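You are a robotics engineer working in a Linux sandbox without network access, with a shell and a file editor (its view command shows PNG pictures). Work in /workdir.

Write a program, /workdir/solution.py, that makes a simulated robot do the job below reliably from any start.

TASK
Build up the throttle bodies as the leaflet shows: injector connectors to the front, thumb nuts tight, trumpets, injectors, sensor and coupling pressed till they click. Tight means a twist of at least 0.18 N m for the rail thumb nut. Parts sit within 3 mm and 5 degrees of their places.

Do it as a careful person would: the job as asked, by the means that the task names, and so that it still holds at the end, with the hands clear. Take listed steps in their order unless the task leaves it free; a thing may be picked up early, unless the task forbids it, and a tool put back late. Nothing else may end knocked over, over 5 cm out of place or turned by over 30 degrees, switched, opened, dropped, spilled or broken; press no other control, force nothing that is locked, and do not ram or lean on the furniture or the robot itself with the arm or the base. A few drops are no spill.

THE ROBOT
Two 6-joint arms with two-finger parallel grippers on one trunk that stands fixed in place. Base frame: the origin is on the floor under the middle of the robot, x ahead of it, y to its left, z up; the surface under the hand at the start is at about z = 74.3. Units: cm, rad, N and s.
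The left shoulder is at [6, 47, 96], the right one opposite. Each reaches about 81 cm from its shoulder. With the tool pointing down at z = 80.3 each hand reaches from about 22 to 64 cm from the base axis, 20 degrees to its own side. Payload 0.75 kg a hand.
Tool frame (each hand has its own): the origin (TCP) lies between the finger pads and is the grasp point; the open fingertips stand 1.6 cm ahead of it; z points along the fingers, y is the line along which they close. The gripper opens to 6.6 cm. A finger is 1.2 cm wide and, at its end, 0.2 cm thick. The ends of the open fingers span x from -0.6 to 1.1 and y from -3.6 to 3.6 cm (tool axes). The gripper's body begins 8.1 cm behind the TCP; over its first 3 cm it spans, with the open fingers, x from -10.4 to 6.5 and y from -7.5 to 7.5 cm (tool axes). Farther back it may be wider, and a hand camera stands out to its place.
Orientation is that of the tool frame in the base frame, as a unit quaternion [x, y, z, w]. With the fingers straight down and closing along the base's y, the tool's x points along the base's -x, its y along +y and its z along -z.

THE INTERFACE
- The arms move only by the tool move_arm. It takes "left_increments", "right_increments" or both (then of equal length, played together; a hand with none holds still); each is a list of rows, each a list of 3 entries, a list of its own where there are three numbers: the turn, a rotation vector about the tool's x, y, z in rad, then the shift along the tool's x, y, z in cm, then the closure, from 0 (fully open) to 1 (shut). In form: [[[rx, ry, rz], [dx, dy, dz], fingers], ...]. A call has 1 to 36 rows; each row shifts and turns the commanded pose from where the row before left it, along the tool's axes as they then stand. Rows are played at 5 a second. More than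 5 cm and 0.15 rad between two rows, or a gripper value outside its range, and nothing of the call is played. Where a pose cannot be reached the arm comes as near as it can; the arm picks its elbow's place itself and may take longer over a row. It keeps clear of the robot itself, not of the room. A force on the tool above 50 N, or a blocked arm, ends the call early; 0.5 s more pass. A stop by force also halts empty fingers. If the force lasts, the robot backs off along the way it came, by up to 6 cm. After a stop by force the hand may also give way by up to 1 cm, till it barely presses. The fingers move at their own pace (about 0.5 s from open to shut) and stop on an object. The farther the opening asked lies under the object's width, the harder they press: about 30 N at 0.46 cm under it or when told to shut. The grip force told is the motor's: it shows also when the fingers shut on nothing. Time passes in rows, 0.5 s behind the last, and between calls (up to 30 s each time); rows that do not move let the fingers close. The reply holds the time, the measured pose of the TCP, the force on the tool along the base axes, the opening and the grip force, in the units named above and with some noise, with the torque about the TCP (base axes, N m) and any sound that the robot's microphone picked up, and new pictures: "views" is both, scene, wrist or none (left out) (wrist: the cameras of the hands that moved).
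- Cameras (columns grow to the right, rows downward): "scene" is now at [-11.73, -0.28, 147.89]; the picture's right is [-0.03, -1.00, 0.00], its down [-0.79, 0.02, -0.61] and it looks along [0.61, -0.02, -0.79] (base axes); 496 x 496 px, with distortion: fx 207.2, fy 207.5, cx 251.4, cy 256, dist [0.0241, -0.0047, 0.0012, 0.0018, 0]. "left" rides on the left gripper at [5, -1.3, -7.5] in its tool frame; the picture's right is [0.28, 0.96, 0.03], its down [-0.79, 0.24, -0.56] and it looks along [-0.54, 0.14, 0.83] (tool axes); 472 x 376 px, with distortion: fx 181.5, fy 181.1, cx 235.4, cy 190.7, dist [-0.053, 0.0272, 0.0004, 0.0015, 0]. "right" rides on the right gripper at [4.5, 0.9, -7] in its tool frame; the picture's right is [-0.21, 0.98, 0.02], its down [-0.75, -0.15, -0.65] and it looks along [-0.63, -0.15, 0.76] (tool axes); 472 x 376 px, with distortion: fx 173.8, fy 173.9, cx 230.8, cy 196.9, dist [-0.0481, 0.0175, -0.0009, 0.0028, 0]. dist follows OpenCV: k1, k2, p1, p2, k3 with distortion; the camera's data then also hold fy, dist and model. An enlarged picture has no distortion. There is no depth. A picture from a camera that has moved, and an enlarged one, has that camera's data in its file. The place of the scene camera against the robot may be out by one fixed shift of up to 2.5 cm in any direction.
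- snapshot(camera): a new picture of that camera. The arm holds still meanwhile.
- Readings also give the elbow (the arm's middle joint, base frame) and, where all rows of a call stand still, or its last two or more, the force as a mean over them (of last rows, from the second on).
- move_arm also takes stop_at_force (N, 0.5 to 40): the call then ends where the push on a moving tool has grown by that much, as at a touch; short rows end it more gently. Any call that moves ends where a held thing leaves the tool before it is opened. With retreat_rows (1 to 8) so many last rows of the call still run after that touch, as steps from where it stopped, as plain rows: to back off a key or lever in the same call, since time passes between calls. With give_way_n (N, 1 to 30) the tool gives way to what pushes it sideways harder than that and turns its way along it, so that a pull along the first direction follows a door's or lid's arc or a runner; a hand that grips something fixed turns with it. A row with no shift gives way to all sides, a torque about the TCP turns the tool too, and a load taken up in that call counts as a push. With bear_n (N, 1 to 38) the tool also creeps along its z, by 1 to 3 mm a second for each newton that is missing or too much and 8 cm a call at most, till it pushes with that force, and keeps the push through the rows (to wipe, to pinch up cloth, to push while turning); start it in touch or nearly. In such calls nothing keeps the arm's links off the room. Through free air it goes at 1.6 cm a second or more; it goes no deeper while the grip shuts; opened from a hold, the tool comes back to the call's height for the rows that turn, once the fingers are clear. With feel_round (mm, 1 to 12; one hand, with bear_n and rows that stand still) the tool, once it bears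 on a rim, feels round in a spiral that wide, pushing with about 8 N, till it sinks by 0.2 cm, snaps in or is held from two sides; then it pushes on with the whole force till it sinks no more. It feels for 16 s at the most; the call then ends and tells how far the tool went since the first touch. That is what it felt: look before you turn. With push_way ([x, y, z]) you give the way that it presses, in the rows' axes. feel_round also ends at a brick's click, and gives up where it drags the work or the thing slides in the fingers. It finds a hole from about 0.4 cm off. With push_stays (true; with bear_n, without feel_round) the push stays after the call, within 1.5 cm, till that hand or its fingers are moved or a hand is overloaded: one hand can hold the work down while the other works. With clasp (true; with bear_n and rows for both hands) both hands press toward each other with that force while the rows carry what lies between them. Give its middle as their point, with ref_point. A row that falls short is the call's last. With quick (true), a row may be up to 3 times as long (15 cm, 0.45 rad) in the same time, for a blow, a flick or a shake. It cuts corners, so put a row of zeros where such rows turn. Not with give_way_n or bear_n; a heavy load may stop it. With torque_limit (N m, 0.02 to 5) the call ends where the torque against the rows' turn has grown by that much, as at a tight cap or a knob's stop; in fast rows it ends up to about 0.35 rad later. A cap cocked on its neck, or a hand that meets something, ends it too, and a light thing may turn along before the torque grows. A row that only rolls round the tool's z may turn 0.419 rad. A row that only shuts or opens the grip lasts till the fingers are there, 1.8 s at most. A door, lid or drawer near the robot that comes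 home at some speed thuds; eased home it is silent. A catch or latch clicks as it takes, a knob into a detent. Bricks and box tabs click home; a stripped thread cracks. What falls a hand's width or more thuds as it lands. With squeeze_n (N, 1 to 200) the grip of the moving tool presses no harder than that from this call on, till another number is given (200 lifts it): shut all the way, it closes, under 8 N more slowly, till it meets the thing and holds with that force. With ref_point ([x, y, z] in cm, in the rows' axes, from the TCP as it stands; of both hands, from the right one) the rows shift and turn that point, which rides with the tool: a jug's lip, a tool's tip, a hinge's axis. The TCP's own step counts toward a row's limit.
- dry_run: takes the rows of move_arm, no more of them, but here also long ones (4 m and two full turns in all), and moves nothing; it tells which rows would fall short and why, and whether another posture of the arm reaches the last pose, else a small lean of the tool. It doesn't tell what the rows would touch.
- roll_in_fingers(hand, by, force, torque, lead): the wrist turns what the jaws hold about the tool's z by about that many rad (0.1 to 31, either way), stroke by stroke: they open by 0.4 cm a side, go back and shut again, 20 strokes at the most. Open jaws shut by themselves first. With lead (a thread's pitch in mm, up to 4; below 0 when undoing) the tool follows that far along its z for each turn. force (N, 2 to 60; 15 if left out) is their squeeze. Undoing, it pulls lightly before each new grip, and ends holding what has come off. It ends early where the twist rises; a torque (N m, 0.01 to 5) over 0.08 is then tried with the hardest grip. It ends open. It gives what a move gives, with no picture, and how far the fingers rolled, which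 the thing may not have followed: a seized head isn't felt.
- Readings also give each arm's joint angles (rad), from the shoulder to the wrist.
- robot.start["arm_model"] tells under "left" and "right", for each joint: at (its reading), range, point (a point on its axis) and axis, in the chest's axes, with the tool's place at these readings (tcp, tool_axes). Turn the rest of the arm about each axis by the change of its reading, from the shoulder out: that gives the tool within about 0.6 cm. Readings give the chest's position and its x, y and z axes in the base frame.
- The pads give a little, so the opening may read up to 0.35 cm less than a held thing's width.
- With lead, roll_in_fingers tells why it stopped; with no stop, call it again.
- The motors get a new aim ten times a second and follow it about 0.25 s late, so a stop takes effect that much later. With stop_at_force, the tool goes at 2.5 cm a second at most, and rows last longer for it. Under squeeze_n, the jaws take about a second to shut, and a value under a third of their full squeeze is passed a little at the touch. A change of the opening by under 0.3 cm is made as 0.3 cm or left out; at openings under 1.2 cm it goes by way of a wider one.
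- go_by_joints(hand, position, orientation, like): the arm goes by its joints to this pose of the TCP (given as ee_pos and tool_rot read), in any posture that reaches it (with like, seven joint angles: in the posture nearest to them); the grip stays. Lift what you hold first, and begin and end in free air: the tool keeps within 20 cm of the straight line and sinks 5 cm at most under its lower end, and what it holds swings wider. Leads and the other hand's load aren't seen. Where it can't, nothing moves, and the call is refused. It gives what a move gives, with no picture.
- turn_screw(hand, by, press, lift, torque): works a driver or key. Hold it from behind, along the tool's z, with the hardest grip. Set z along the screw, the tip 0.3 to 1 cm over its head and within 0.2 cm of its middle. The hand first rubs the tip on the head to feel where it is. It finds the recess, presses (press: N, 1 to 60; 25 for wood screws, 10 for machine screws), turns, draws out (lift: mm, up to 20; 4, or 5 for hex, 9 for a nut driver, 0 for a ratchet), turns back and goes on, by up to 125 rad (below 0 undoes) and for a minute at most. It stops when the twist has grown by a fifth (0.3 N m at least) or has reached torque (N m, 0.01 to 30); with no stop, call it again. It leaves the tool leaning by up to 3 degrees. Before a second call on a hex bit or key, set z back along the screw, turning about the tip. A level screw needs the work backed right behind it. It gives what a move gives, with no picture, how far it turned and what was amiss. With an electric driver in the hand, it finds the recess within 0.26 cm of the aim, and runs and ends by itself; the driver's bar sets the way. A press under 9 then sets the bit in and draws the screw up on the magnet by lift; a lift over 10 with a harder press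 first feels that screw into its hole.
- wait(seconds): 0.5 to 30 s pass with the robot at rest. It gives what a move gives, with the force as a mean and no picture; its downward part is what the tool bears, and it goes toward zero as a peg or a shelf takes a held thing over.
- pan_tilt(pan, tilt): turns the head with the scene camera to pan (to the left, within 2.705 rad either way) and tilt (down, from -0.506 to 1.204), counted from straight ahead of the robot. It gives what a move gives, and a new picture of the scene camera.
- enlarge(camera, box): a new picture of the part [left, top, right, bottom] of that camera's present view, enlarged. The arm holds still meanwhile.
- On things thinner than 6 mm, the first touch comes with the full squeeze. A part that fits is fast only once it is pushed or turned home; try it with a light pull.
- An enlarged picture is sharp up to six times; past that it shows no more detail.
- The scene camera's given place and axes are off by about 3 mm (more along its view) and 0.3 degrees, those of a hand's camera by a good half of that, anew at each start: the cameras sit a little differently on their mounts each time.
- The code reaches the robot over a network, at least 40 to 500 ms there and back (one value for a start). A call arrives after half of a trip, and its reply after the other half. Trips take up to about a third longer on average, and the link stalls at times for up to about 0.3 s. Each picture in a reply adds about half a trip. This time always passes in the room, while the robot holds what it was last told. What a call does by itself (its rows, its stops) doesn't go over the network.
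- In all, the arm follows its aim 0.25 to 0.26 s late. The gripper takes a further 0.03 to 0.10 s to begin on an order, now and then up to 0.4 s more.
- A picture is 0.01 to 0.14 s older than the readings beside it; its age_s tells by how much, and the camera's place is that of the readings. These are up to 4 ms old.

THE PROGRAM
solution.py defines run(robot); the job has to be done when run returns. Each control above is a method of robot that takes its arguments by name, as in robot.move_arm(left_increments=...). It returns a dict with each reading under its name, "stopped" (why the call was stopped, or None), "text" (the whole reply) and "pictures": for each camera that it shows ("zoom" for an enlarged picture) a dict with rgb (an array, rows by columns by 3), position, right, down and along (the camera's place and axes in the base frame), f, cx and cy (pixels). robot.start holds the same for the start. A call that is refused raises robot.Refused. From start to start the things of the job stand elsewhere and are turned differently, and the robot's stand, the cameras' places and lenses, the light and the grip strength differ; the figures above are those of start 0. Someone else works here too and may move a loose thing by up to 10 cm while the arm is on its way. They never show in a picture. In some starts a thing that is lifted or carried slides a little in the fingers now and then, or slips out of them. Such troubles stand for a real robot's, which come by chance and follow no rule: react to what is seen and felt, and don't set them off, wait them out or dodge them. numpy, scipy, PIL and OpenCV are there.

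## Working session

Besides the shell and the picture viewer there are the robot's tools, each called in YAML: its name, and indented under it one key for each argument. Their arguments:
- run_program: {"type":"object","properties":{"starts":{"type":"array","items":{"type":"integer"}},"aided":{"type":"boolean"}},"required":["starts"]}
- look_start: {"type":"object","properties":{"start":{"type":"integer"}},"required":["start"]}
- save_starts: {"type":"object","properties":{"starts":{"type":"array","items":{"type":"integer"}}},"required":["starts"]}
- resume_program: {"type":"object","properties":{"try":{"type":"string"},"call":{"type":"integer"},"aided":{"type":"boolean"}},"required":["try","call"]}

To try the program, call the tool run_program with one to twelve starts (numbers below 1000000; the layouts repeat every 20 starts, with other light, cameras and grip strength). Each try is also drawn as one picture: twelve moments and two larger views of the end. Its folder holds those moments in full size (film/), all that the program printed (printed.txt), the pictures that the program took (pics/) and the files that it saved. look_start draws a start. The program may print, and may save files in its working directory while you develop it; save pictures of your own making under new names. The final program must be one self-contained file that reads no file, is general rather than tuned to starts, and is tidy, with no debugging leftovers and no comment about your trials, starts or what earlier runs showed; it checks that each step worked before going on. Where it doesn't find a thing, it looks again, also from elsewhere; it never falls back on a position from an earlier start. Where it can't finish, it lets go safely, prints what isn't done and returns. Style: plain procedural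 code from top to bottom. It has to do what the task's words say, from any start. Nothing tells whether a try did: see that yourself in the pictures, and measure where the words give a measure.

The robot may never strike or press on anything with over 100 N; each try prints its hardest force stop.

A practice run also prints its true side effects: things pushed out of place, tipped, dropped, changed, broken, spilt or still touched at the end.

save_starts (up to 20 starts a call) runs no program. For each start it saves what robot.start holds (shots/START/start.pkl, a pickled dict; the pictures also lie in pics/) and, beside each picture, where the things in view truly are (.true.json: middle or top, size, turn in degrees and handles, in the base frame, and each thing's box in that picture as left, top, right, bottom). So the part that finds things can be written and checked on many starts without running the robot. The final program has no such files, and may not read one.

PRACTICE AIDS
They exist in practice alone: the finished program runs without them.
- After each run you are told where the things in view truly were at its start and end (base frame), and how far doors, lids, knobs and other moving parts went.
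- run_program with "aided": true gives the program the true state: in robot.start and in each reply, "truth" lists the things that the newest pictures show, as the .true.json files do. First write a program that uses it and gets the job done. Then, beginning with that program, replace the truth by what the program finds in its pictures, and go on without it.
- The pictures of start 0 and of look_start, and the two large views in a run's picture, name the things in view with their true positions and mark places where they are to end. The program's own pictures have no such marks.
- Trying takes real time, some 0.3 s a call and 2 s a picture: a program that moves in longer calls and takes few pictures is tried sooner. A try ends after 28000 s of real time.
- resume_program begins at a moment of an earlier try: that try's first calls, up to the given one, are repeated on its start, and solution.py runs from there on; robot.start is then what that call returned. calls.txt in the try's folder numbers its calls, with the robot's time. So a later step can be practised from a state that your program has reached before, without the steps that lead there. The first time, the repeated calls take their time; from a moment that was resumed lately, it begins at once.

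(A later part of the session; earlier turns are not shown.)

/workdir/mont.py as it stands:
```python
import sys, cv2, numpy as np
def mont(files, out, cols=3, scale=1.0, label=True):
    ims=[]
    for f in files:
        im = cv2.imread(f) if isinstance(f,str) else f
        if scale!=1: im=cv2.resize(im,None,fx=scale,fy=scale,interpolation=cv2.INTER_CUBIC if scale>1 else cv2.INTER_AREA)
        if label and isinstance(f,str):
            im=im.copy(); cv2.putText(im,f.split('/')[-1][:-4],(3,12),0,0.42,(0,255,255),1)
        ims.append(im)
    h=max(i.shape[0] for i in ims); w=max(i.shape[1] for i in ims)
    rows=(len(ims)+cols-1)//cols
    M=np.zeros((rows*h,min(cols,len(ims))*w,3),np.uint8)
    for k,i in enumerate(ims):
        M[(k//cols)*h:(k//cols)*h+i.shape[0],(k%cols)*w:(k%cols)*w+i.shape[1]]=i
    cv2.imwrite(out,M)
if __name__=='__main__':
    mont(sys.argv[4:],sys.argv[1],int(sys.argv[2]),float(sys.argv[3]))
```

```bash
cd /workdir && wc -l src/*.py && cat build.sh && cat ed.py && cat dv.py
```

```text
   74 src/a_geometry.py
  150 src/b_shapes.py
  215 src/c_vision.py
  277 src/d_arms.py
  113 src/e_calibrate.py
  186 src/f_survey.py
  164 src/g_plan.py
  136 src/h_handle.py
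  187 src/i_fit.py
  139 src/j_run.py
 1641 total
#!/bin/sh
cd /workdir && cat src/*.py > lib.py && python3 -c "import lib"
import glob,re
def setdef(name,new,after=None):
    """replace a top-level def (or add after another one)"""
    for p in sorted(glob.glob('/workdir/src/*.py')):
        s=open(p).read(); m=re.search(r'^def %s\(.*?(?=^\S|\Z)'%(after or name),s.replace('\ndef ','\ndef '),re.S|re.M) if False else None
        i=s.find('\ndef %s('%(after or name))
        if i<0: continue
        m=re.search(r'\n\n\n(?=\S)',s[i:]); j=i+m.start() if m else len(s.rstrip('\n'))
        new=new.strip('\n')
        s=s[:j]+'\n\n\n'+new+s[j:] if after else s[:i]+'\n'+new+s[j:] if new else s[:i-2]+s[j:]
        open(p,'w').write(s); return
    raise SystemExit('no def '+(after or name))
def sub(a,b):
    hits=[p for p in glob.glob('/workdir/src/*.py') if a in open(p).read()]
    assert len(hits)==1 and open(hits[0]).read().count(a)==1,(a,hits)
    s=open(hits[0]).read(); open(hits[0],'w').write(s.replace(a,b))
"""dev helpers: logging robot wrapper, drawing, truth"""
import os; os.environ['OMP_NUM_THREADS']='1'
import lib, pickle, time, re, copy
from lib import *
from mont import mont
cv2.setNumThreads(1)
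np.set_printoptions(suppress=True,precision=2,linewidth=200)
NAMES={'throttle body bank':'bank','air pressure sensor':'sensor','green injector':'injector','fuel rail':'rail','rail thumb nut':'nut','fuel coupling':'coupling','trumpet seal ring':'ring','short intake trumpet':'short trumpet','long intake trumpet':'long trumpet'}
def start_no(): return int(re.search(r'start(\d+)',os.getcwd()).group(1))
def draw(pic,items,up=2,spacing=3):
    im=cv2.resize(pic.rgb[:,:,::-1],None,fx=up,fy=up,interpolation=cv2.INTER_CUBIC)
    for it,(shape,pose) in enumerate(items):
        for u,v in (edge_samples(pic,shape,pose,spacing)[1]+.5)*up-.5: cv2.circle(im,(int(round(u*8)),int(round(v*8))),4,[(0,255,0),(255,0,255),(255,255,0)][it%3],-1,cv2.LINE_AA,3)
    return im
def slim(p): return Record(**{**vars(p),'maps':{},'screens':[]})
def state(): return copy.deepcopy({k:v for k,v in vars(job).items() if k not in('robot','shapes')})
def restore(st,robot=None):
    vars(job).clear(); vars(job).update(copy.deepcopy(st),shapes={},robot=robot)
def true_pose_of(t,scale):
    k=NAMES[t['name']]; c=np.array(t['centre'],float); old=job.scale; job.scale=scale; sh=shape_of(k); job.scale=old
    return shift(*c)@turn(z=t.get('yaw',0)*DEG)@shift(*-sh.centre)
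LOG=dict(pics=[],states={},n=0,ims=[])
class Spy:
    def __init__(s,r,n0=0): s.r=r; s.start=r.start; s.Refused=r.Refused; LOG['n']=n0; s.truth=None
    def __getattr__(s,k):
        def f(**kw):
            LOG['n']+=1; r=getattr(s.r,k)(**kw)
            if r.get('truth'): s.truth=r['truth']
            ex={a:b for a,b in r.items() if a not in KEYS and not re.match('(left|right)_|.*allow|.*times; it',a)}
            if ex or r.get('stopped'): note('EVENT',k,ex,r.get('stopped') or '')
            return r
        return f
KEYS={'stopped','text','t','pictures','truth','chest position','chest axes','head pan, tilt'}
def callers(n=3):
    import traceback
    return [f.name for f in traceback.extract_stack() if f.filename.endswith('lib.py') and f.name not in('command','follow','persist','build','<genexpr>','<listcomp>','<lambda>')][-n:]
def note(*a):
    TRACE.write(f"{LOG['n']} "+' '.join(map(str,a))+'\n'); TRACE.flush()
def spy_track():
    t0=lib.match
    def t(pic,kind,guesses,*a,**k):
        p,q=t0(pic,kind,guesses,*a,**k); sh=shape_of(kind); c=apply(guesses[0],sh.centre); who=(callers(1) or ['-'])[0]
        if who=='still_there' and q>SURE or who=='identify' and q<SURE-.05: return p,q
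        if who=='identify': note('SEE',who,kind,apply(p,sh.centre).round(1),'up',p[2,2].round(1),'q',np.round(q,2)); return p,q
        note('SEE',who,pic.camera[0],kind,step_of(p@inverse(guesses[0]),c)*[1,1,1,57.3,57.3,57.3],'q',np.round(q,2))
        if who=='inspect': P=inverse(job.bank.pose)@p; note('SITS',kind,P[:3,3],np.degrees(P[:2,2]).round(1),np.degrees(bearing(P[:,0])).round(1))
        rec=Record(n=LOG['n'],pic=slim(pic),kind=kind,guesses=guesses,pose=p,gap=finger_gap(pic.camera) if pic.camera in HANDS else 0,tool=tool_pose(pic.camera) if pic.camera in HANDS else None,things=[(x.kind,x.pose) for x in job.things if any(x.pose is b for a_,b in pic.screens)],args=(a,k),scale=job.scale,greys=job.greys,who=who,q=q)
        pickle.dump(rec,open(f"m{LOG['n']:04d}.pkl",'wb'))
        im=draw(pic,[(sh,p)],1,7); cv2.imwrite(f"v{LOG['n']:04d}.jpg",im if pic.camera=='scene' else im[::-1,::-1]); return p,q
    lib.match=t
def mark(name): LOG['states'][name]=(LOG['n'],state()); note('MARK',name); dump()
def dump(): pickle.dump(LOG,open('log.pkl','wb'))
def status(h,ref=None,tag=''):
    a=job.arms[h]; P=tool_pose(h)@inverse(a.grasp)
    print(tag,LOG['n'],step_of(P@inverse(ref),ref[:3,3])*[1,1,1,57.3,57.3,57.3],'F',np.round(job.reply.get(h+'_mean force',job.reply[h+'_contact_force'])),'gap',finger_gap(h),((a.aim-read_joints(h))*1000).round())
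def from_truth(o):
    b=o['bank']; G=job.bank.pose@inverse(true_pose_of(b,job.scale)); job.bank.seat=np.eye(4); job.things=[job.bank]
    for t in o['truth']:
        k=NAMES.get(t['name'])
        if k and k!='bank':
            P=true_pose_of(t,job.scale)
            if t.get('tilt',0)>60: P=P@shift(z=1.7)@turn(y=np.pi/2)@shift(z=-1.7)
            job.things.append(Record(kind=k,pose=G@P,seat=None))
    R=[t.pose for t in job.things if t.kind in('sensor','injector')]
    job.things.append(Record(kind='rack',pose=frame(R[0][:3,:3],np.mean([r[:3,3] for r in R],0)-[0,0,.6]),seat=None))
def of(k): return [t for t in job.things if t.kind==k]
def spy_moves(names=('creep',),full=False):
    p0=lib.play
    def p(rows,**k):
        try: p0(rows,**k)
        finally:
            import traceback
            fn=callers()
            for h in rows:
                a=job.arms[h]; P=tool_pose(h)@inverse(a.grasp) if a.load else tool_pose(h)@shift(*FINGERTIP)
                if job.bank: P=inverse(job.bank.pose)@P
                LOG.setdefault('q',[]).append((LOG['n'],h,fn[-3:],a.aim.copy(),read_joints(h),np.r_[job.reply.get(h+'_mean force',job.reply[h+'_contact_force']),job.reply[h+'_torque']]))
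                tilt=np.degrees(np.arcsin(np.clip(P[:2,2],-1,1)))
                TRACE.write(f"{LOG['n']} t{job.reply['t']:.0f} {'>'.join(fn[-3:])} {h[0]} {a.load.kind if a.load else '-'} p{P[:3,3]} tilt{tilt.round(1)} yaw{np.degrees(bearing(P[:,0])):.1f} F{np.round(job.reply.get(h+'_mean force',job.reply[h+'_contact_force'])).astype(int)} gap{finger_gap(h)} g{job.reply[h+'_gripper_force']} T{job.reply[h+'_torque'][2]} {job.reply.get('heard') or ''}\n"); TRACE.flush()
    lib.play=p
    global TRACE; TRACE=open('trace.txt','w'); lib.print=lambda *a:(note('PRINT',*a),print(LOG['n'],str(a[0])[:90]))
def resume(robot,run,name):
    n,st=pickle.load(open(f'/workdir/runs/{run}/log.pkl','rb'))['states'][name]; robot=Spy(robot,n); restore(st,robot); job.reply={**job.reply,**robot.start}; spy_track(); spy_moves(); return robot
def whole(robot,first=-2,last=99):
    t0=time.time()
    if first<-1:
        spy_track(); spy_moves(); robot=Spy(robot); lib.prepare(robot); mark('-2')
    if first<0:
        if not lib.persist(lib.bring_bank): print('BANK FAILED')
        mark('-1')
    for k,(kind,place) in enumerate(STEPS):
        if first<=k<=last:
            ok=lib.build(kind,place); mark(str(k))
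            if not ok: print('FAILED',k,kind); break
    for h in HANDS: lib.park(h)
    print('done',LOG['n'],'real',round(time.time()-t0),'cpu',round(time.process_time()))
```

```bash
cd /workdir && cat src/a_geometry.py src/b_shapes.py src/c_vision.py
```

```text
"""Builds up the throttle body bank as its leaflet shows. Units: cm, rad, N; poses are 4 x 4 matrices.

The head camera finds the things, both arms are calibrated on the bank, and the hand cameras guide every grasp and
every fit by matching the shapes below to the pictures. World frame: the base frame as the head camera has it.
"""
from itertools import product
from types import SimpleNamespace as Record

import cv2
import numpy as np
from scipy.spatial import ConvexHull, cKDTree
from scipy.spatial.transform import Rotation

HANDS = ('left', 'right')
DEG = np.pi / 180
UP = np.array([0, 0, 1.0])
norm = np.linalg.norm
job = Record()


class Trouble(Exception):
    """A step did not come off."""


# ---------------------------------------------------------------- poses

def shift(x=0.0, y=0.0, z=0.0):
    pose = np.eye(4)
    pose[:3, 3] = x, y, z
    return pose


def turn(x=0.0, y=0.0, z=0.0):
    pose = np.eye(4)
    pose[:3, :3] = cv2.Rodrigues(np.array([x, y, z], float))[0]
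    return pose


def frame(axes, origin):
    pose = shift(*origin)
    pose[:3, :3] = axes
    return pose


def inverse(pose):
    return frame(pose[:3, :3].T, -pose[:3, :3].T @ pose[:3, 3])


def apply(pose, points):
    return np.asarray(points, float) @ pose[:3, :3].T + pose[:3, 3]


def nudge(step, pivot):
    """The motion that turns by step[3:] about the pivot and shifts by step[:3]."""
    return shift(*(pivot + step[:3])) @ turn(*step[3:]) @ shift(*-pivot)


def step_of(motion, pivot=np.zeros(3)):
    """The inverse of nudge."""
    return np.r_[apply(motion, pivot) - pivot, Rotation.from_matrix(motion[:3, :3]).as_rotvec()]


def unit(vector):
    return vector / (norm(vector, axis=-1, keepdims=True) + 1e-12)


def bearing(vector):
    return np.arctan2(vector[1], vector[0])


def wrapped(angle):
    return (angle + np.pi) % (2 * np.pi) - np.pi


# ---------------------------------------------------------------- shapes
# A lathe is (x, y, profile); a profile point is (radius, height, colour of the stretch that ends there), and a
# capital colour marks a smooth point. A block is (eight corners, colour). Colours: k black, s silver or white,
# n brown, r red, o orange, y yellow, g green, b blue.

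def box(xs, ys, zs, colour):
    return np.array(list(product(xs, ys, zs)), float), colour


def make_shape(lathes=(), blocks=(), scale=1.0, mesh=0.25):
    """Samples the edges, the outlines and the skin of a body."""
    cones, edges, outline, skin, colours, hulls = [], [], [], [], [], []
    for x, y, profile in lathes:
        for k, (r1, z1, colour) in enumerate(profile):
            if r1 > 0 and colour.islower():
                edges += [(x + r1 * c, y + r1 * s, z1, -s, c, 0) for c, s in circle(r1, mesh / 3)]
            if k > 0:
                r0, z0 = profile[k - 1][:2]
                cones.append((x, y, r0, z0, r1, z1 + 1e-3 * (z0 == z1)))
                length = np.hypot(r1 - r0, z1 - z0)
                if z1 > z0:
                    outline += [(x, y, r0 + u * (r1 - r0), z0 + u * (z1 - z0), r1 - r0, z1 - z0)
                                for u in fractions(length, mesh / 3)]
                for u in fractions(length, mesh):
                    r = r0 + u * (r1 - r0)
                    skin += [(x + r * c, y + r * s, z0 + u * (z1 - z0)) for c, s in circle(r, mesh)]
                colours += [colour.lower()] * (len(skin) - len(colours))
    for corners, colour in blocks:
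        hulls.append(np.unique(ConvexHull(corners * scale).equations.round(5), axis=0))
        for axis in range(3):
            ends = np.moveaxis(corners.reshape(2, 2, 2, 3), axis, 0).reshape(2, 4, 3)
            for a, b in zip(*ends) if colour.islower() else ():
                edges += [(*(a + u * (b - a)), *(b - a)) for u in fractions(norm(b - a), mesh / 3)]
            for a, b, c, d in ends:
                for u in fractions(max(norm(b - a), norm(d - c)), mesh):
                    p, q = a + u * (b - a), c + u * (d - c)
                    skin += [p + v * (q - p) for v in fractions(norm(q - p), mesh)]
        colours += [colour] * (len(skin) - len(colours))
    edges, skin = np.array(edges) * scale, np.array(skin) * scale
    cloud = np.vstack([skin, edges[::3, :3]])
    centre = (cloud.min(0) + cloud.max(0)) / 2
    return Record(cones=np.reshape(cones, (-1, 6)) * scale, outline=np.reshape(outline, (-1, 6)) * scale, hulls=hulls,
                  edges=edges, skin=skin, colours=np.array(colours), cloud=cloud, centre=centre,
                  radius=norm(cloud - centre, axis=1).max(), mesh=mesh)


def fractions(length, mesh):
    count = max(1, round(length / mesh))
    return (np.arange(count) + 0.5) / count


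def circle(radius, mesh):
    angles = 2 * np.pi * fractions(2 * np.pi * radius, mesh)
    return np.c_[np.cos(angles), np.sin(angles)]


def trumpet(height, colour):
    smooth = colour.upper()
    return [(0, 0, [(2.05, 0, colour), (2.3, 0, colour), (2.3, height - 1.2, smooth), (2.42, height - 0.6, smooth),
                    (2.6, height - 0.2, smooth), (2.8, height - 0.2, colour), (2.8, height - 0.1, smooth),
                    (2.6, height, colour), (1.7, height - 1.0, smooth), (1.7, 1.0, colour), (2.05, 1.0, smooth),
                    (2.05, 0, smooth)])]


BODY_X, BODY_Y, RAIL_Y, STUD_X, SENSOR_XY = (7.5, 0, -7.5), 2.2, -3.4, (11.5, -11.5), (-13.0, 3.0)
BODY = [(2.68, 0.8, 's'), (2.68, 1.12, 's'), (2.5, 1.3, 'S'), (2.5, 6.22, 's'), (2.4, 6.32, 'S'), (1.98, 6.32, 'S'),
        (1.98, 7.87, 's'), (1.86, 8.0, 'S'), (1.62, 8.0, 's'), (1.62, 4.8, 'N'), (0, 4.8, 'y')]
SOCKET = [(1.21, 0.8, 's'), (1.21, 3.6, 's'), (0.42, 3.6, 's'), (0.42, 2.3, 'S'), (0, 2.3, 's')]
POST = [(0.7, 0.8, 's'), (0.7, 6.8, 's'), (0.25, 6.8, 'S'), (0.25, 10.4, 's'), (0, 10.4, 's')]
PLANS = {
    'bank': ([(x, BODY_Y, BODY) for x in BODY_X] + [(x, RAIL_Y, SOCKET) for x in BODY_X] + [(*SENSOR_XY, SOCKET)]
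             + [(x, RAIL_Y, POST) for x in STUD_X],
             [box((-15, 15), (-5.96, 5.96), (0, 0.8), 'k'), box((10.8, 11.3), (0.2, 4.2), (2.7, 6.7), 'S')]
             + [box((x - 0.94, x + 0.94), (-2.48, 0), (0.8, 3.0), 's') for x in BODY_X]
             + [box((x - 1.4, x + 1.4), (1.34, 3.06), (2.3, 3.1), 's') for x in (-3.75, 3.75)]),
    'rack': ([], [box((-9.6, 9.6), (-1.8, 1.8), (0.35, 1.8), 's'), box((-11, 11), (-1.7, 1.7), (0, 0.3), 'k')]),
    'sensor': ([(0, 0, [(0, 0, 's'), (0.33, 0, 's'), (0.33, 1.2, 'S'), (1.1, 1.2, 'k'), (1.1, 3.2, 'k'),
                        (0.9, 3.4, 'k'), (0.6, 3.4, 'k'), (0.6, 4.1, 'y'), (0.5, 4.2, 'y'), (0, 4.2, 'y')])], []),
    'injector': ([(0, 0, [(0, 0, 's'), (0.33, 0, 's'), (0.33, 1.2, 'S'), (0.8, 1.2, 's'), (0.8, 2.4, 's'),
                          (0.8, 4.1, 'g'), (0.7, 4.2, 'g'), (0.45, 4.2, 'g'), (0.45, 4.75, 's'), (0.45, 4.97, 'n'),
                          (0.45, 5.24, 's'), (0.3, 5.4, 's'), (0, 5.4, 's')])],
                 [box((-0.57, 0.57), (-1.9, -0.6), (2.83, 3.75), 'k')]),
    'rail': ([(0, 0, [(0.4, 2.0, 's'), (0.4, 3.1, 's'), (0.29, 3.2, 's'), (0, 3.2, 's')])]
             + [(x, 0, [(0.35, 2.01, 's'), (0, 2.01, 's')]) for x in STUD_X],
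             [box((-12.78, 12.78), (-1, 1), (0, 2.0), 'r')]),
    'nut': ([(0, 0, [(0.33, 0, 'k'), (0.75, 0, 'k'), (0.75, 0.5, 'K'), (1.27, 0.5, 'k'), (1.27, 1.37, 'k'),
                     (1.0, 1.5, 'k'), (0.33, 1.5, 'k'), (0.33, 0, 'K')])], []),
    'coupling': ([(0, 0, [(0, 0, 's'), (0.42, 0, 'k'), (0.9, 0, 's'), (0.9, 0.37, 's'), (0.9, 1.15, 'k'),
                          (0.9, 2.28, 's'), (0.79, 2.4, 's'), (0.54, 2.4, 's'), (0.54, 3.24, 'y'), (0.39, 3.4, 'y'),
                          (0, 3.4, 'y')])], []),
    'ring': ([(0, 0, [(2.05, 0, 'o'), (2.52, 0, 'o'), (2.52, 0.69, 'o'), (2.05, 0.69, 'o'), (2.05, 0, 'O')])], []),
    'short trumpet': (trumpet(4.0, 'b'), []),
    'long trumpet': (trumpet(6.2, 'y'), []),
}


def shape_of(kind):
    key = kind, round(job.scale, 4)
    if key not in job.shapes:
        mesh = 0.4 if kind in ('bank', 'rack') else 0.25 if kind == 'rail' or 'trumpet' in kind else 0.15
        job.shapes[key] = make_shape(*PLANS[kind], job.scale, mesh)
    return job.shapes[key]


def finger_shape(gap):
    """The tapered ends of the fingers, in the tool frame."""
    corners = np.array([(-1.83, 0.49, -3), (-0.16, 0.03, 1.616), (-1.83, 2.27, -3), (-0.16, 0.12, 1.616),
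                        (1.7, 0.49, -3), (0.82, 0.03, 1.616), (1.7, 2.27, -3), (0.82, 0.12, 1.616)])
    key = 'fingers', round(gap, 2)
    if key not in job.shapes:
        job.shapes[key] = make_shape([], [((corners + (0, gap / 2, 0)) * (1, side, 1), 'k') for side in (1, -1)])
    return job.shapes[key]


def hidden(shape, points, eye):
    """Which of the points the shape hides from the eye, all in the shape's frame."""
    ray, length = unit(eye - points), norm(eye - points, axis=1)
    x, y, r0, z0, r1, z1 = shape.cones.T
    px, py, pz = points[:, :1] - x, points[:, 1:2] - y, points[:, 2:] - z0
    slope = (r1 - r0) / (z1 - z0)
    radius, growth = r0 - 0.004 + slope * pz, slope * ray[:, 2:]
    a = ray[:, :1] ** 2 + ray[:, 1:2] ** 2 - growth ** 2 + 1e-12
    b = px * ray[:, :1] + py * ray[:, 1:2] - radius * growth
    disc = b * b - a * (px * px + py * py - radius ** 2)
    covered = np.zeros(len(points), bool)
    for sign in (1, -1):
        far = (sign * np.sqrt(np.maximum(disc, 0)) - b) / a
        along = (pz + far * ray[:, 2:]) / (z1 - z0)
        covered |= ((disc > 0) & (far > 0.06) & (far < length[:, None]) & (along > 0) & (along < 1)).any(1)
    for planes in shape.hulls:
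        rate = ray @ planes[:, :3].T + 1e-12
        far = -(points @ planes[:, :3].T + planes[:, 3] + 0.005) / rate
        enter, leave = np.where(rate < 0, far, -1e9).max(1), np.where(rate > 0, far, 1e9).min(1)
        covered |= (leave > enter) & (leave > 0.03) & (enter < length)
    return covered


def contour(shape, eye, stride):
    """Points and tangents of a shape's edges and of the outline that it shows to the eye."""
    x, y, r, z, dr, dz = shape.outline[::stride].T
    lean = (r + dr / dz * (eye[2] - z)) / np.hypot(eye[0] - x, eye[1] - y)
    parts = [shape.edges[::stride]]
    for side in (1, -1):
        angle = np.arctan2(eye[1] - y, eye[0] - x) + side * np.arccos(np.clip(lean, -1, 1))
        c, s = np.cos(angle), np.sin(angle)
        parts.append(np.c_[x + r * c, y + r * s, z, dr * c, dr * s, dz][abs(lean) < 1])
    parts = np.vstack(parts)
    return parts[:, :3], unit(parts[:, 3:])


# ---------------------------------------------------------------- pictures

HUES = {'r': (0, 10), 'o': (18, 10), 'y': (44, 14), 'g': (130, 40), 'b': (220, 25)}


def given_pose(picture):
    """A camera's pose as the robot reports it."""
    axes = Rotation.from_matrix(np.c_[picture['right'], picture['down'], picture['along']])
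    return frame(axes.as_matrix(), picture['position'])


def camera_pose(camera, given, errors):
    """Where a camera truly is, by the calibrated errors."""
    if camera == 'scene':
        return given @ turn(*errors)
    mount = job.arms[camera].mount
    joints = inverse_kinematics(camera, given @ inverse(mount))
    return true_pose(camera, joints, errors) @ nudge(errors[16:], mount[:3, 3]) @ mount


def zoom(camera, point=None, radius=None, window=None):
    """An enlarged picture of the ball round a point, or of a window of the camera's view."""
    lens = job.lenses[camera]
    if window is None:
        given = given_pose(lens) if camera == 'scene' else read_pose(camera) @ job.arms[camera].mount
        ray = apply(inverse(camera_pose(camera, given, job.errors[camera])), point)
        depth, size = max(ray[2], 1.0), np.array(lens['rgb'].shape[1::-1])
        half = size / 2 * np.clip(2 * lens['f'] * radius * norm(ray) / depth ** 2 / size[1], 1 / 6, 1)
        flat = ray[:2] / depth
        middle = (lens['cx'], lens['cy']) + lens['f'] * flat * (1 + lens.get('dist', [0])[0] * min(flat @ flat, 1))
        middle = np.clip(middle, half, size - half)
        window = np.r_[middle - half, middle + half]
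    shot = job.robot.enlarge(camera=camera, box=[float(v) for v in window])['pictures']['zoom']
    given = given_pose(shot)
    return Record(camera=camera, rgb=shot['rgb'], f=shot['f'], middle=np.array([shot['cx'], shot['cy']]), given=given,
                  pose=camera_pose(camera, given, job.errors[camera]), maps={}, screens=[])


def project(picture, points):
    rays = apply(inverse(picture.pose), points)
    return picture.middle + picture.f * rays[..., :2] / np.maximum(rays[..., 2:], 1e-3)


def sight(picture, pixels):
    """The world directions of pixels."""
    flat = (np.asarray(pixels) - picture.middle) / picture.f
    return unit(flat @ picture.pose[:3, :2].T + picture.pose[:3, 2])


def at_height(picture, pixels, height):
    rays, eye = sight(picture, pixels), picture.pose[:3, 3]
    return eye + rays * (height - eye[2]) / np.minimum(rays[..., 2:], -1e-3)


def gradients(picture):
    if 'gradients' not in picture.maps:
        image = np.log(cv2.GaussianBlur(picture.rgb.astype(np.float32), (0, 0), 1.0) + 30)
        picture.maps['gradients'] = [cv2.Sobel(image, cv2.CV_32F, k, 1 - k, scale=1 / 8) for k in (1, 0)]
    return picture.maps['gradients']


def edge_maps(picture):
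    """For eight directions, how well each pixel suits an edge with that normal."""
    if 'edges' not in picture.maps:
        gx, gy = gradients(picture)
        xx, xy, yy = (gx * gx).sum(2), (gx * gy).sum(2), (gy * gy).sum(2)
        across = [np.sqrt(abs(c * c * xx + 2 * c * s * xy + s * s * yy))
                  for c, s in ((float(np.cos(a)), float(np.sin(a))) for a in np.arange(8) * np.pi / 8)]
        maps = []
        for k in range(8):
            strength = np.maximum(across[k] - 1.5 * across[k - 4] - 0.01, 0)
            strength = cv2.GaussianBlur(strength / (strength + 0.05), (0, 0), 2.0)
            maps.append(strength - 0.7 * cv2.blur(strength, (25, 25)))
        picture.maps['edges'] = maps
    return picture.maps['edges']


def colour_maps(picture):
    """How surely each pixel has each of the telling colours."""
    if 'colours' not in picture.maps:
        image = cv2.GaussianBlur((picture.rgb / job.greys[picture.camera]).astype(np.float32), (0, 0), 0.8)
        hue, saturation, value = cv2.split(cv2.cvtColor(image, cv2.COLOR_RGB2HSV))
        vivid = np.clip((saturation * value / (value + 0.15) - 0.12) / 0.15, 0, 1)
        maps = {colour: vivid * np.clip(3 - 2 * abs((hue - middle + 180) % 360 - 180) / width, 0, 1)
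                for colour, (middle, width) in HUES.items()}
        dark = np.clip((0.6 - value) / 0.15, 0, 1)
        picture.maps['colours'] = dict(maps, k=dark * (1 - vivid), s=(1 - dark) * (1 - vivid))
    return picture.maps['colours']


def in_view(picture, shape, pose, points):
    """Which points of a shape show: in the picture, and behind neither the shape nor one of the picture's screens."""
    world, eye = apply(pose, points), picture.pose[:3, 3]
    pixels = project(picture, world)
    shown = ((pixels > 2) & (pixels < np.array(picture.rgb.shape[1::-1]) - 3)).all(1)
    for body, place in [(shape, pose)] + picture.screens:
        near = shown & (norm(np.cross(unit(world - eye), apply(place, body.centre) - eye), axis=1) < body.radius)
        if near.any():
            back = inverse(place)
            shown[near] = ~hidden(body, apply(back, world[near]), apply(back, eye))
    return shown


def edge_samples(picture, shape, pose, spacing=4):
    """World points, pixels and pixel normals of the edges that a shape should show."""
    eye = apply(inverse(pose), picture.pose[:3, 3])
    pixel = norm(eye - shape.centre) / picture.f
    points, tangents = contour(shape, eye, max(1, round(3 * spacing * pixel / shape.mesh)))
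    shown = in_view(picture, shape, pose, points)
    world = apply(pose, points[shown])
    pixels = project(picture, world)
    run = project(picture, apply(pose, (points + pixel * tangents)[shown])) - pixels
    keep = norm(run, axis=1) > 0.25
    return world[keep], pixels[keep], unit(run[keep, ::-1] * (1, -1))


def nearest_edges(picture, pixels, normals, reach):
    """How far along each normal the likeliest edge lies, and its weight."""
    steps = np.arange(-reach, reach + 0.1, 0.5)
    x, y = ((pixels[:, k, None] + steps * normals[:, k, None]).astype(np.float32) for k in (0, 1))
    gx, gy = (cv2.remap(g, x, y, cv2.INTER_CUBIC) for g in gradients(picture))
    nx, ny = normals.T[:, :, None, None]
    across, along = norm(gx * nx + gy * ny, axis=2), norm(gx * ny - gy * nx, axis=2)
    left, mid, right = across[:, :-2], across[:, 1:-1], across[:, 2:]
    weight = ((mid >= left) & (mid > right) & (mid > 0.025) & (along[:, 1:-1] < 0.5 * mid)) * mid / (mid + 0.08)
    offset = steps[1:-1] + 0.25 * np.clip((left - right) / np.minimum(left - 2 * mid + right, -1e-9), -1, 1)
    best = np.arange(len(pixels)), (weight * np.exp(-0.5 * (offset / (0.6 * reach)) ** 2)).argmax(1)
    return offset[best], weight[best]


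def fit(pictures, shape, pose, spread, axes=np.eye(3), expected=None, reaches=(8, 6, 4, 3, 2, 2)):
    """Fits a pose to the edges in pictures. The spread tells how far it may shift along and turn about the axes.

    Gives the pose, the share of its edges that were found, and the information on a nudge about the shape's centre.
    """
    expected = pose if expected is None else expected
    both = np.kron(np.eye(2), axes)
    prior = both @ np.diag(1 / np.square(spread)) @ both.T
    for reach in reaches:
        pivot = apply(pose, shape.centre)
        rows = []
        for picture in pictures:
            world, pixels, normals = edge_samples(picture, shape, pose)
            if len(world):
                slopes = [((project(picture, apply(nudge(step, pivot), world)) - pixels) * normals).sum(1) / 1e-4
                          for step in 1e-4 * np.eye(6)]
                rows.append(np.array([*slopes, *nearest_edges(picture, pixels, normals, reach)]))
        if not rows:
            return pose, 0.0, prior
        rows = np.hstack(rows)
        slopes, offsets, step = rows[:6], rows[6], np.zeros(6)
        pull = prior @ step_of(expected @ inverse(pose), pivot)
        for width in (0.5, 0.5, 0.25, 0.25, 0.25):
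            weights = 0.3 * rows[7] / (1 + ((offsets - step @ slopes) / (width * reach)) ** 2) ** 2
            information = (slopes * weights) @ slopes.T + prior
            step = np.linalg.solve(information, slopes @ (weights * offsets) + pull)
        pose = nudge(step, pivot) @ pose
    return pose, np.mean((rows[7] > 0) & (abs(offsets - step @ slopes) < reaches[-1] / 2)), information


def best_shift(layers, reach, stride):
    """The pixel shift at which points collect most from their maps; a layer is (map, pixels, weight)."""
    reach = int(reach / stride + 1) * stride
    total = np.zeros((2 * reach // stride + 1,) * 2, np.float32)
    for image, pixels, weight in layers:
        if len(pixels):
            padded = cv2.copyMakeBorder(image, reach, reach, reach, reach, cv2.BORDER_CONSTANT)
            total += weight * sum(padded[v:v + 2 * reach + 1:stride, u:u + 2 * reach + 1:stride]
                                  for u, v in pixels.round().astype(int))
    return np.array(np.unravel_index(total.argmax(), total.shape))[::-1] * stride - reach, total.max()


def edge_layers(picture, shape, pose, spacing):
    _, pixels, normals = edge_samples(picture, shape, pose, spacing)
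    ways = np.round(bearing(normals.T) / (np.pi / 8)) % 8
    return [(image, pixels[ways == k], 1 / (len(pixels) + 5)) for k, image in enumerate(edge_maps(picture))]


def colour_layers(picture, shape, pose):
    maps = colour_maps(picture)
    picks = np.flatnonzero(np.isin(shape.colours, list(maps)))
    picks = picks[::len(picks) // 400 * 2 + 1]
    picks = picks[in_view(picture, shape, pose, shape.skin[picks])]
    pixels = [project(picture, apply(pose, shape.skin[picks[shape.colours[picks] == colour]])) for colour in maps]
    total = sum(np.sqrt(len(some)) for some in pixels) + 0.5
    return [(image, some, 1 / total / np.sqrt(len(some))) for image, some in zip(maps.values(), pixels) if len(some)]


def swing(picture, point, pixels):
    """The turn about the camera that moves a point's image by so many pixels."""
    eye = picture.pose[:3, 3]
    axis = np.cross(unit(point - eye), sight(picture, project(picture, point) + pixels))
    return nudge(np.r_[0, 0, 0, axis], eye)


def match(picture, kind, guesses, reach, spread, axes=np.eye(3)):
    """Looks for a thing within so many cm of some guessed poses; gives the best pose and a score from 0 to 1."""
    shape, starts, results = shape_of(kind), [], []
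    for guess in guesses:
        centre = apply(guess, shape.centre)
        size = picture.f / norm(centre - picture.pose[:3, 3])
        layers = edge_layers(picture, shape, guess, np.clip(shape.radius * size / 12, 2, 8))
        layers += [(image, pixels, weight / 3) for image, pixels, weight in colour_layers(picture, shape, guess)]
        pixels, score = best_shift(layers, reach * size, 2)
        starts.append((score, guess, shift(*(apply(swing(picture, centre, pixels), centre) - centre)) @ guess))
    starts.sort(key=lambda start: -start[0])
    reaches = np.round(np.geomspace(np.clip(shape.radius * size / 9, 4, 12), 3, 7))
    for _, guess, pose in starts[:4]:
        pose, found, _ = fit([picture], shape, pose, spread, axes, guess, reaches)
        score = np.sqrt(found * sum(weight * image[tuple(pixels.round().astype(int).T[::-1])].sum()
                                    for image, pixels, weight in colour_layers(picture, shape, pose)))
        results.append((pose, score))
    return max(results, key=lambda result: result[1] * (1.1 if result[0][2, 2] > 0.9 else 1))
```

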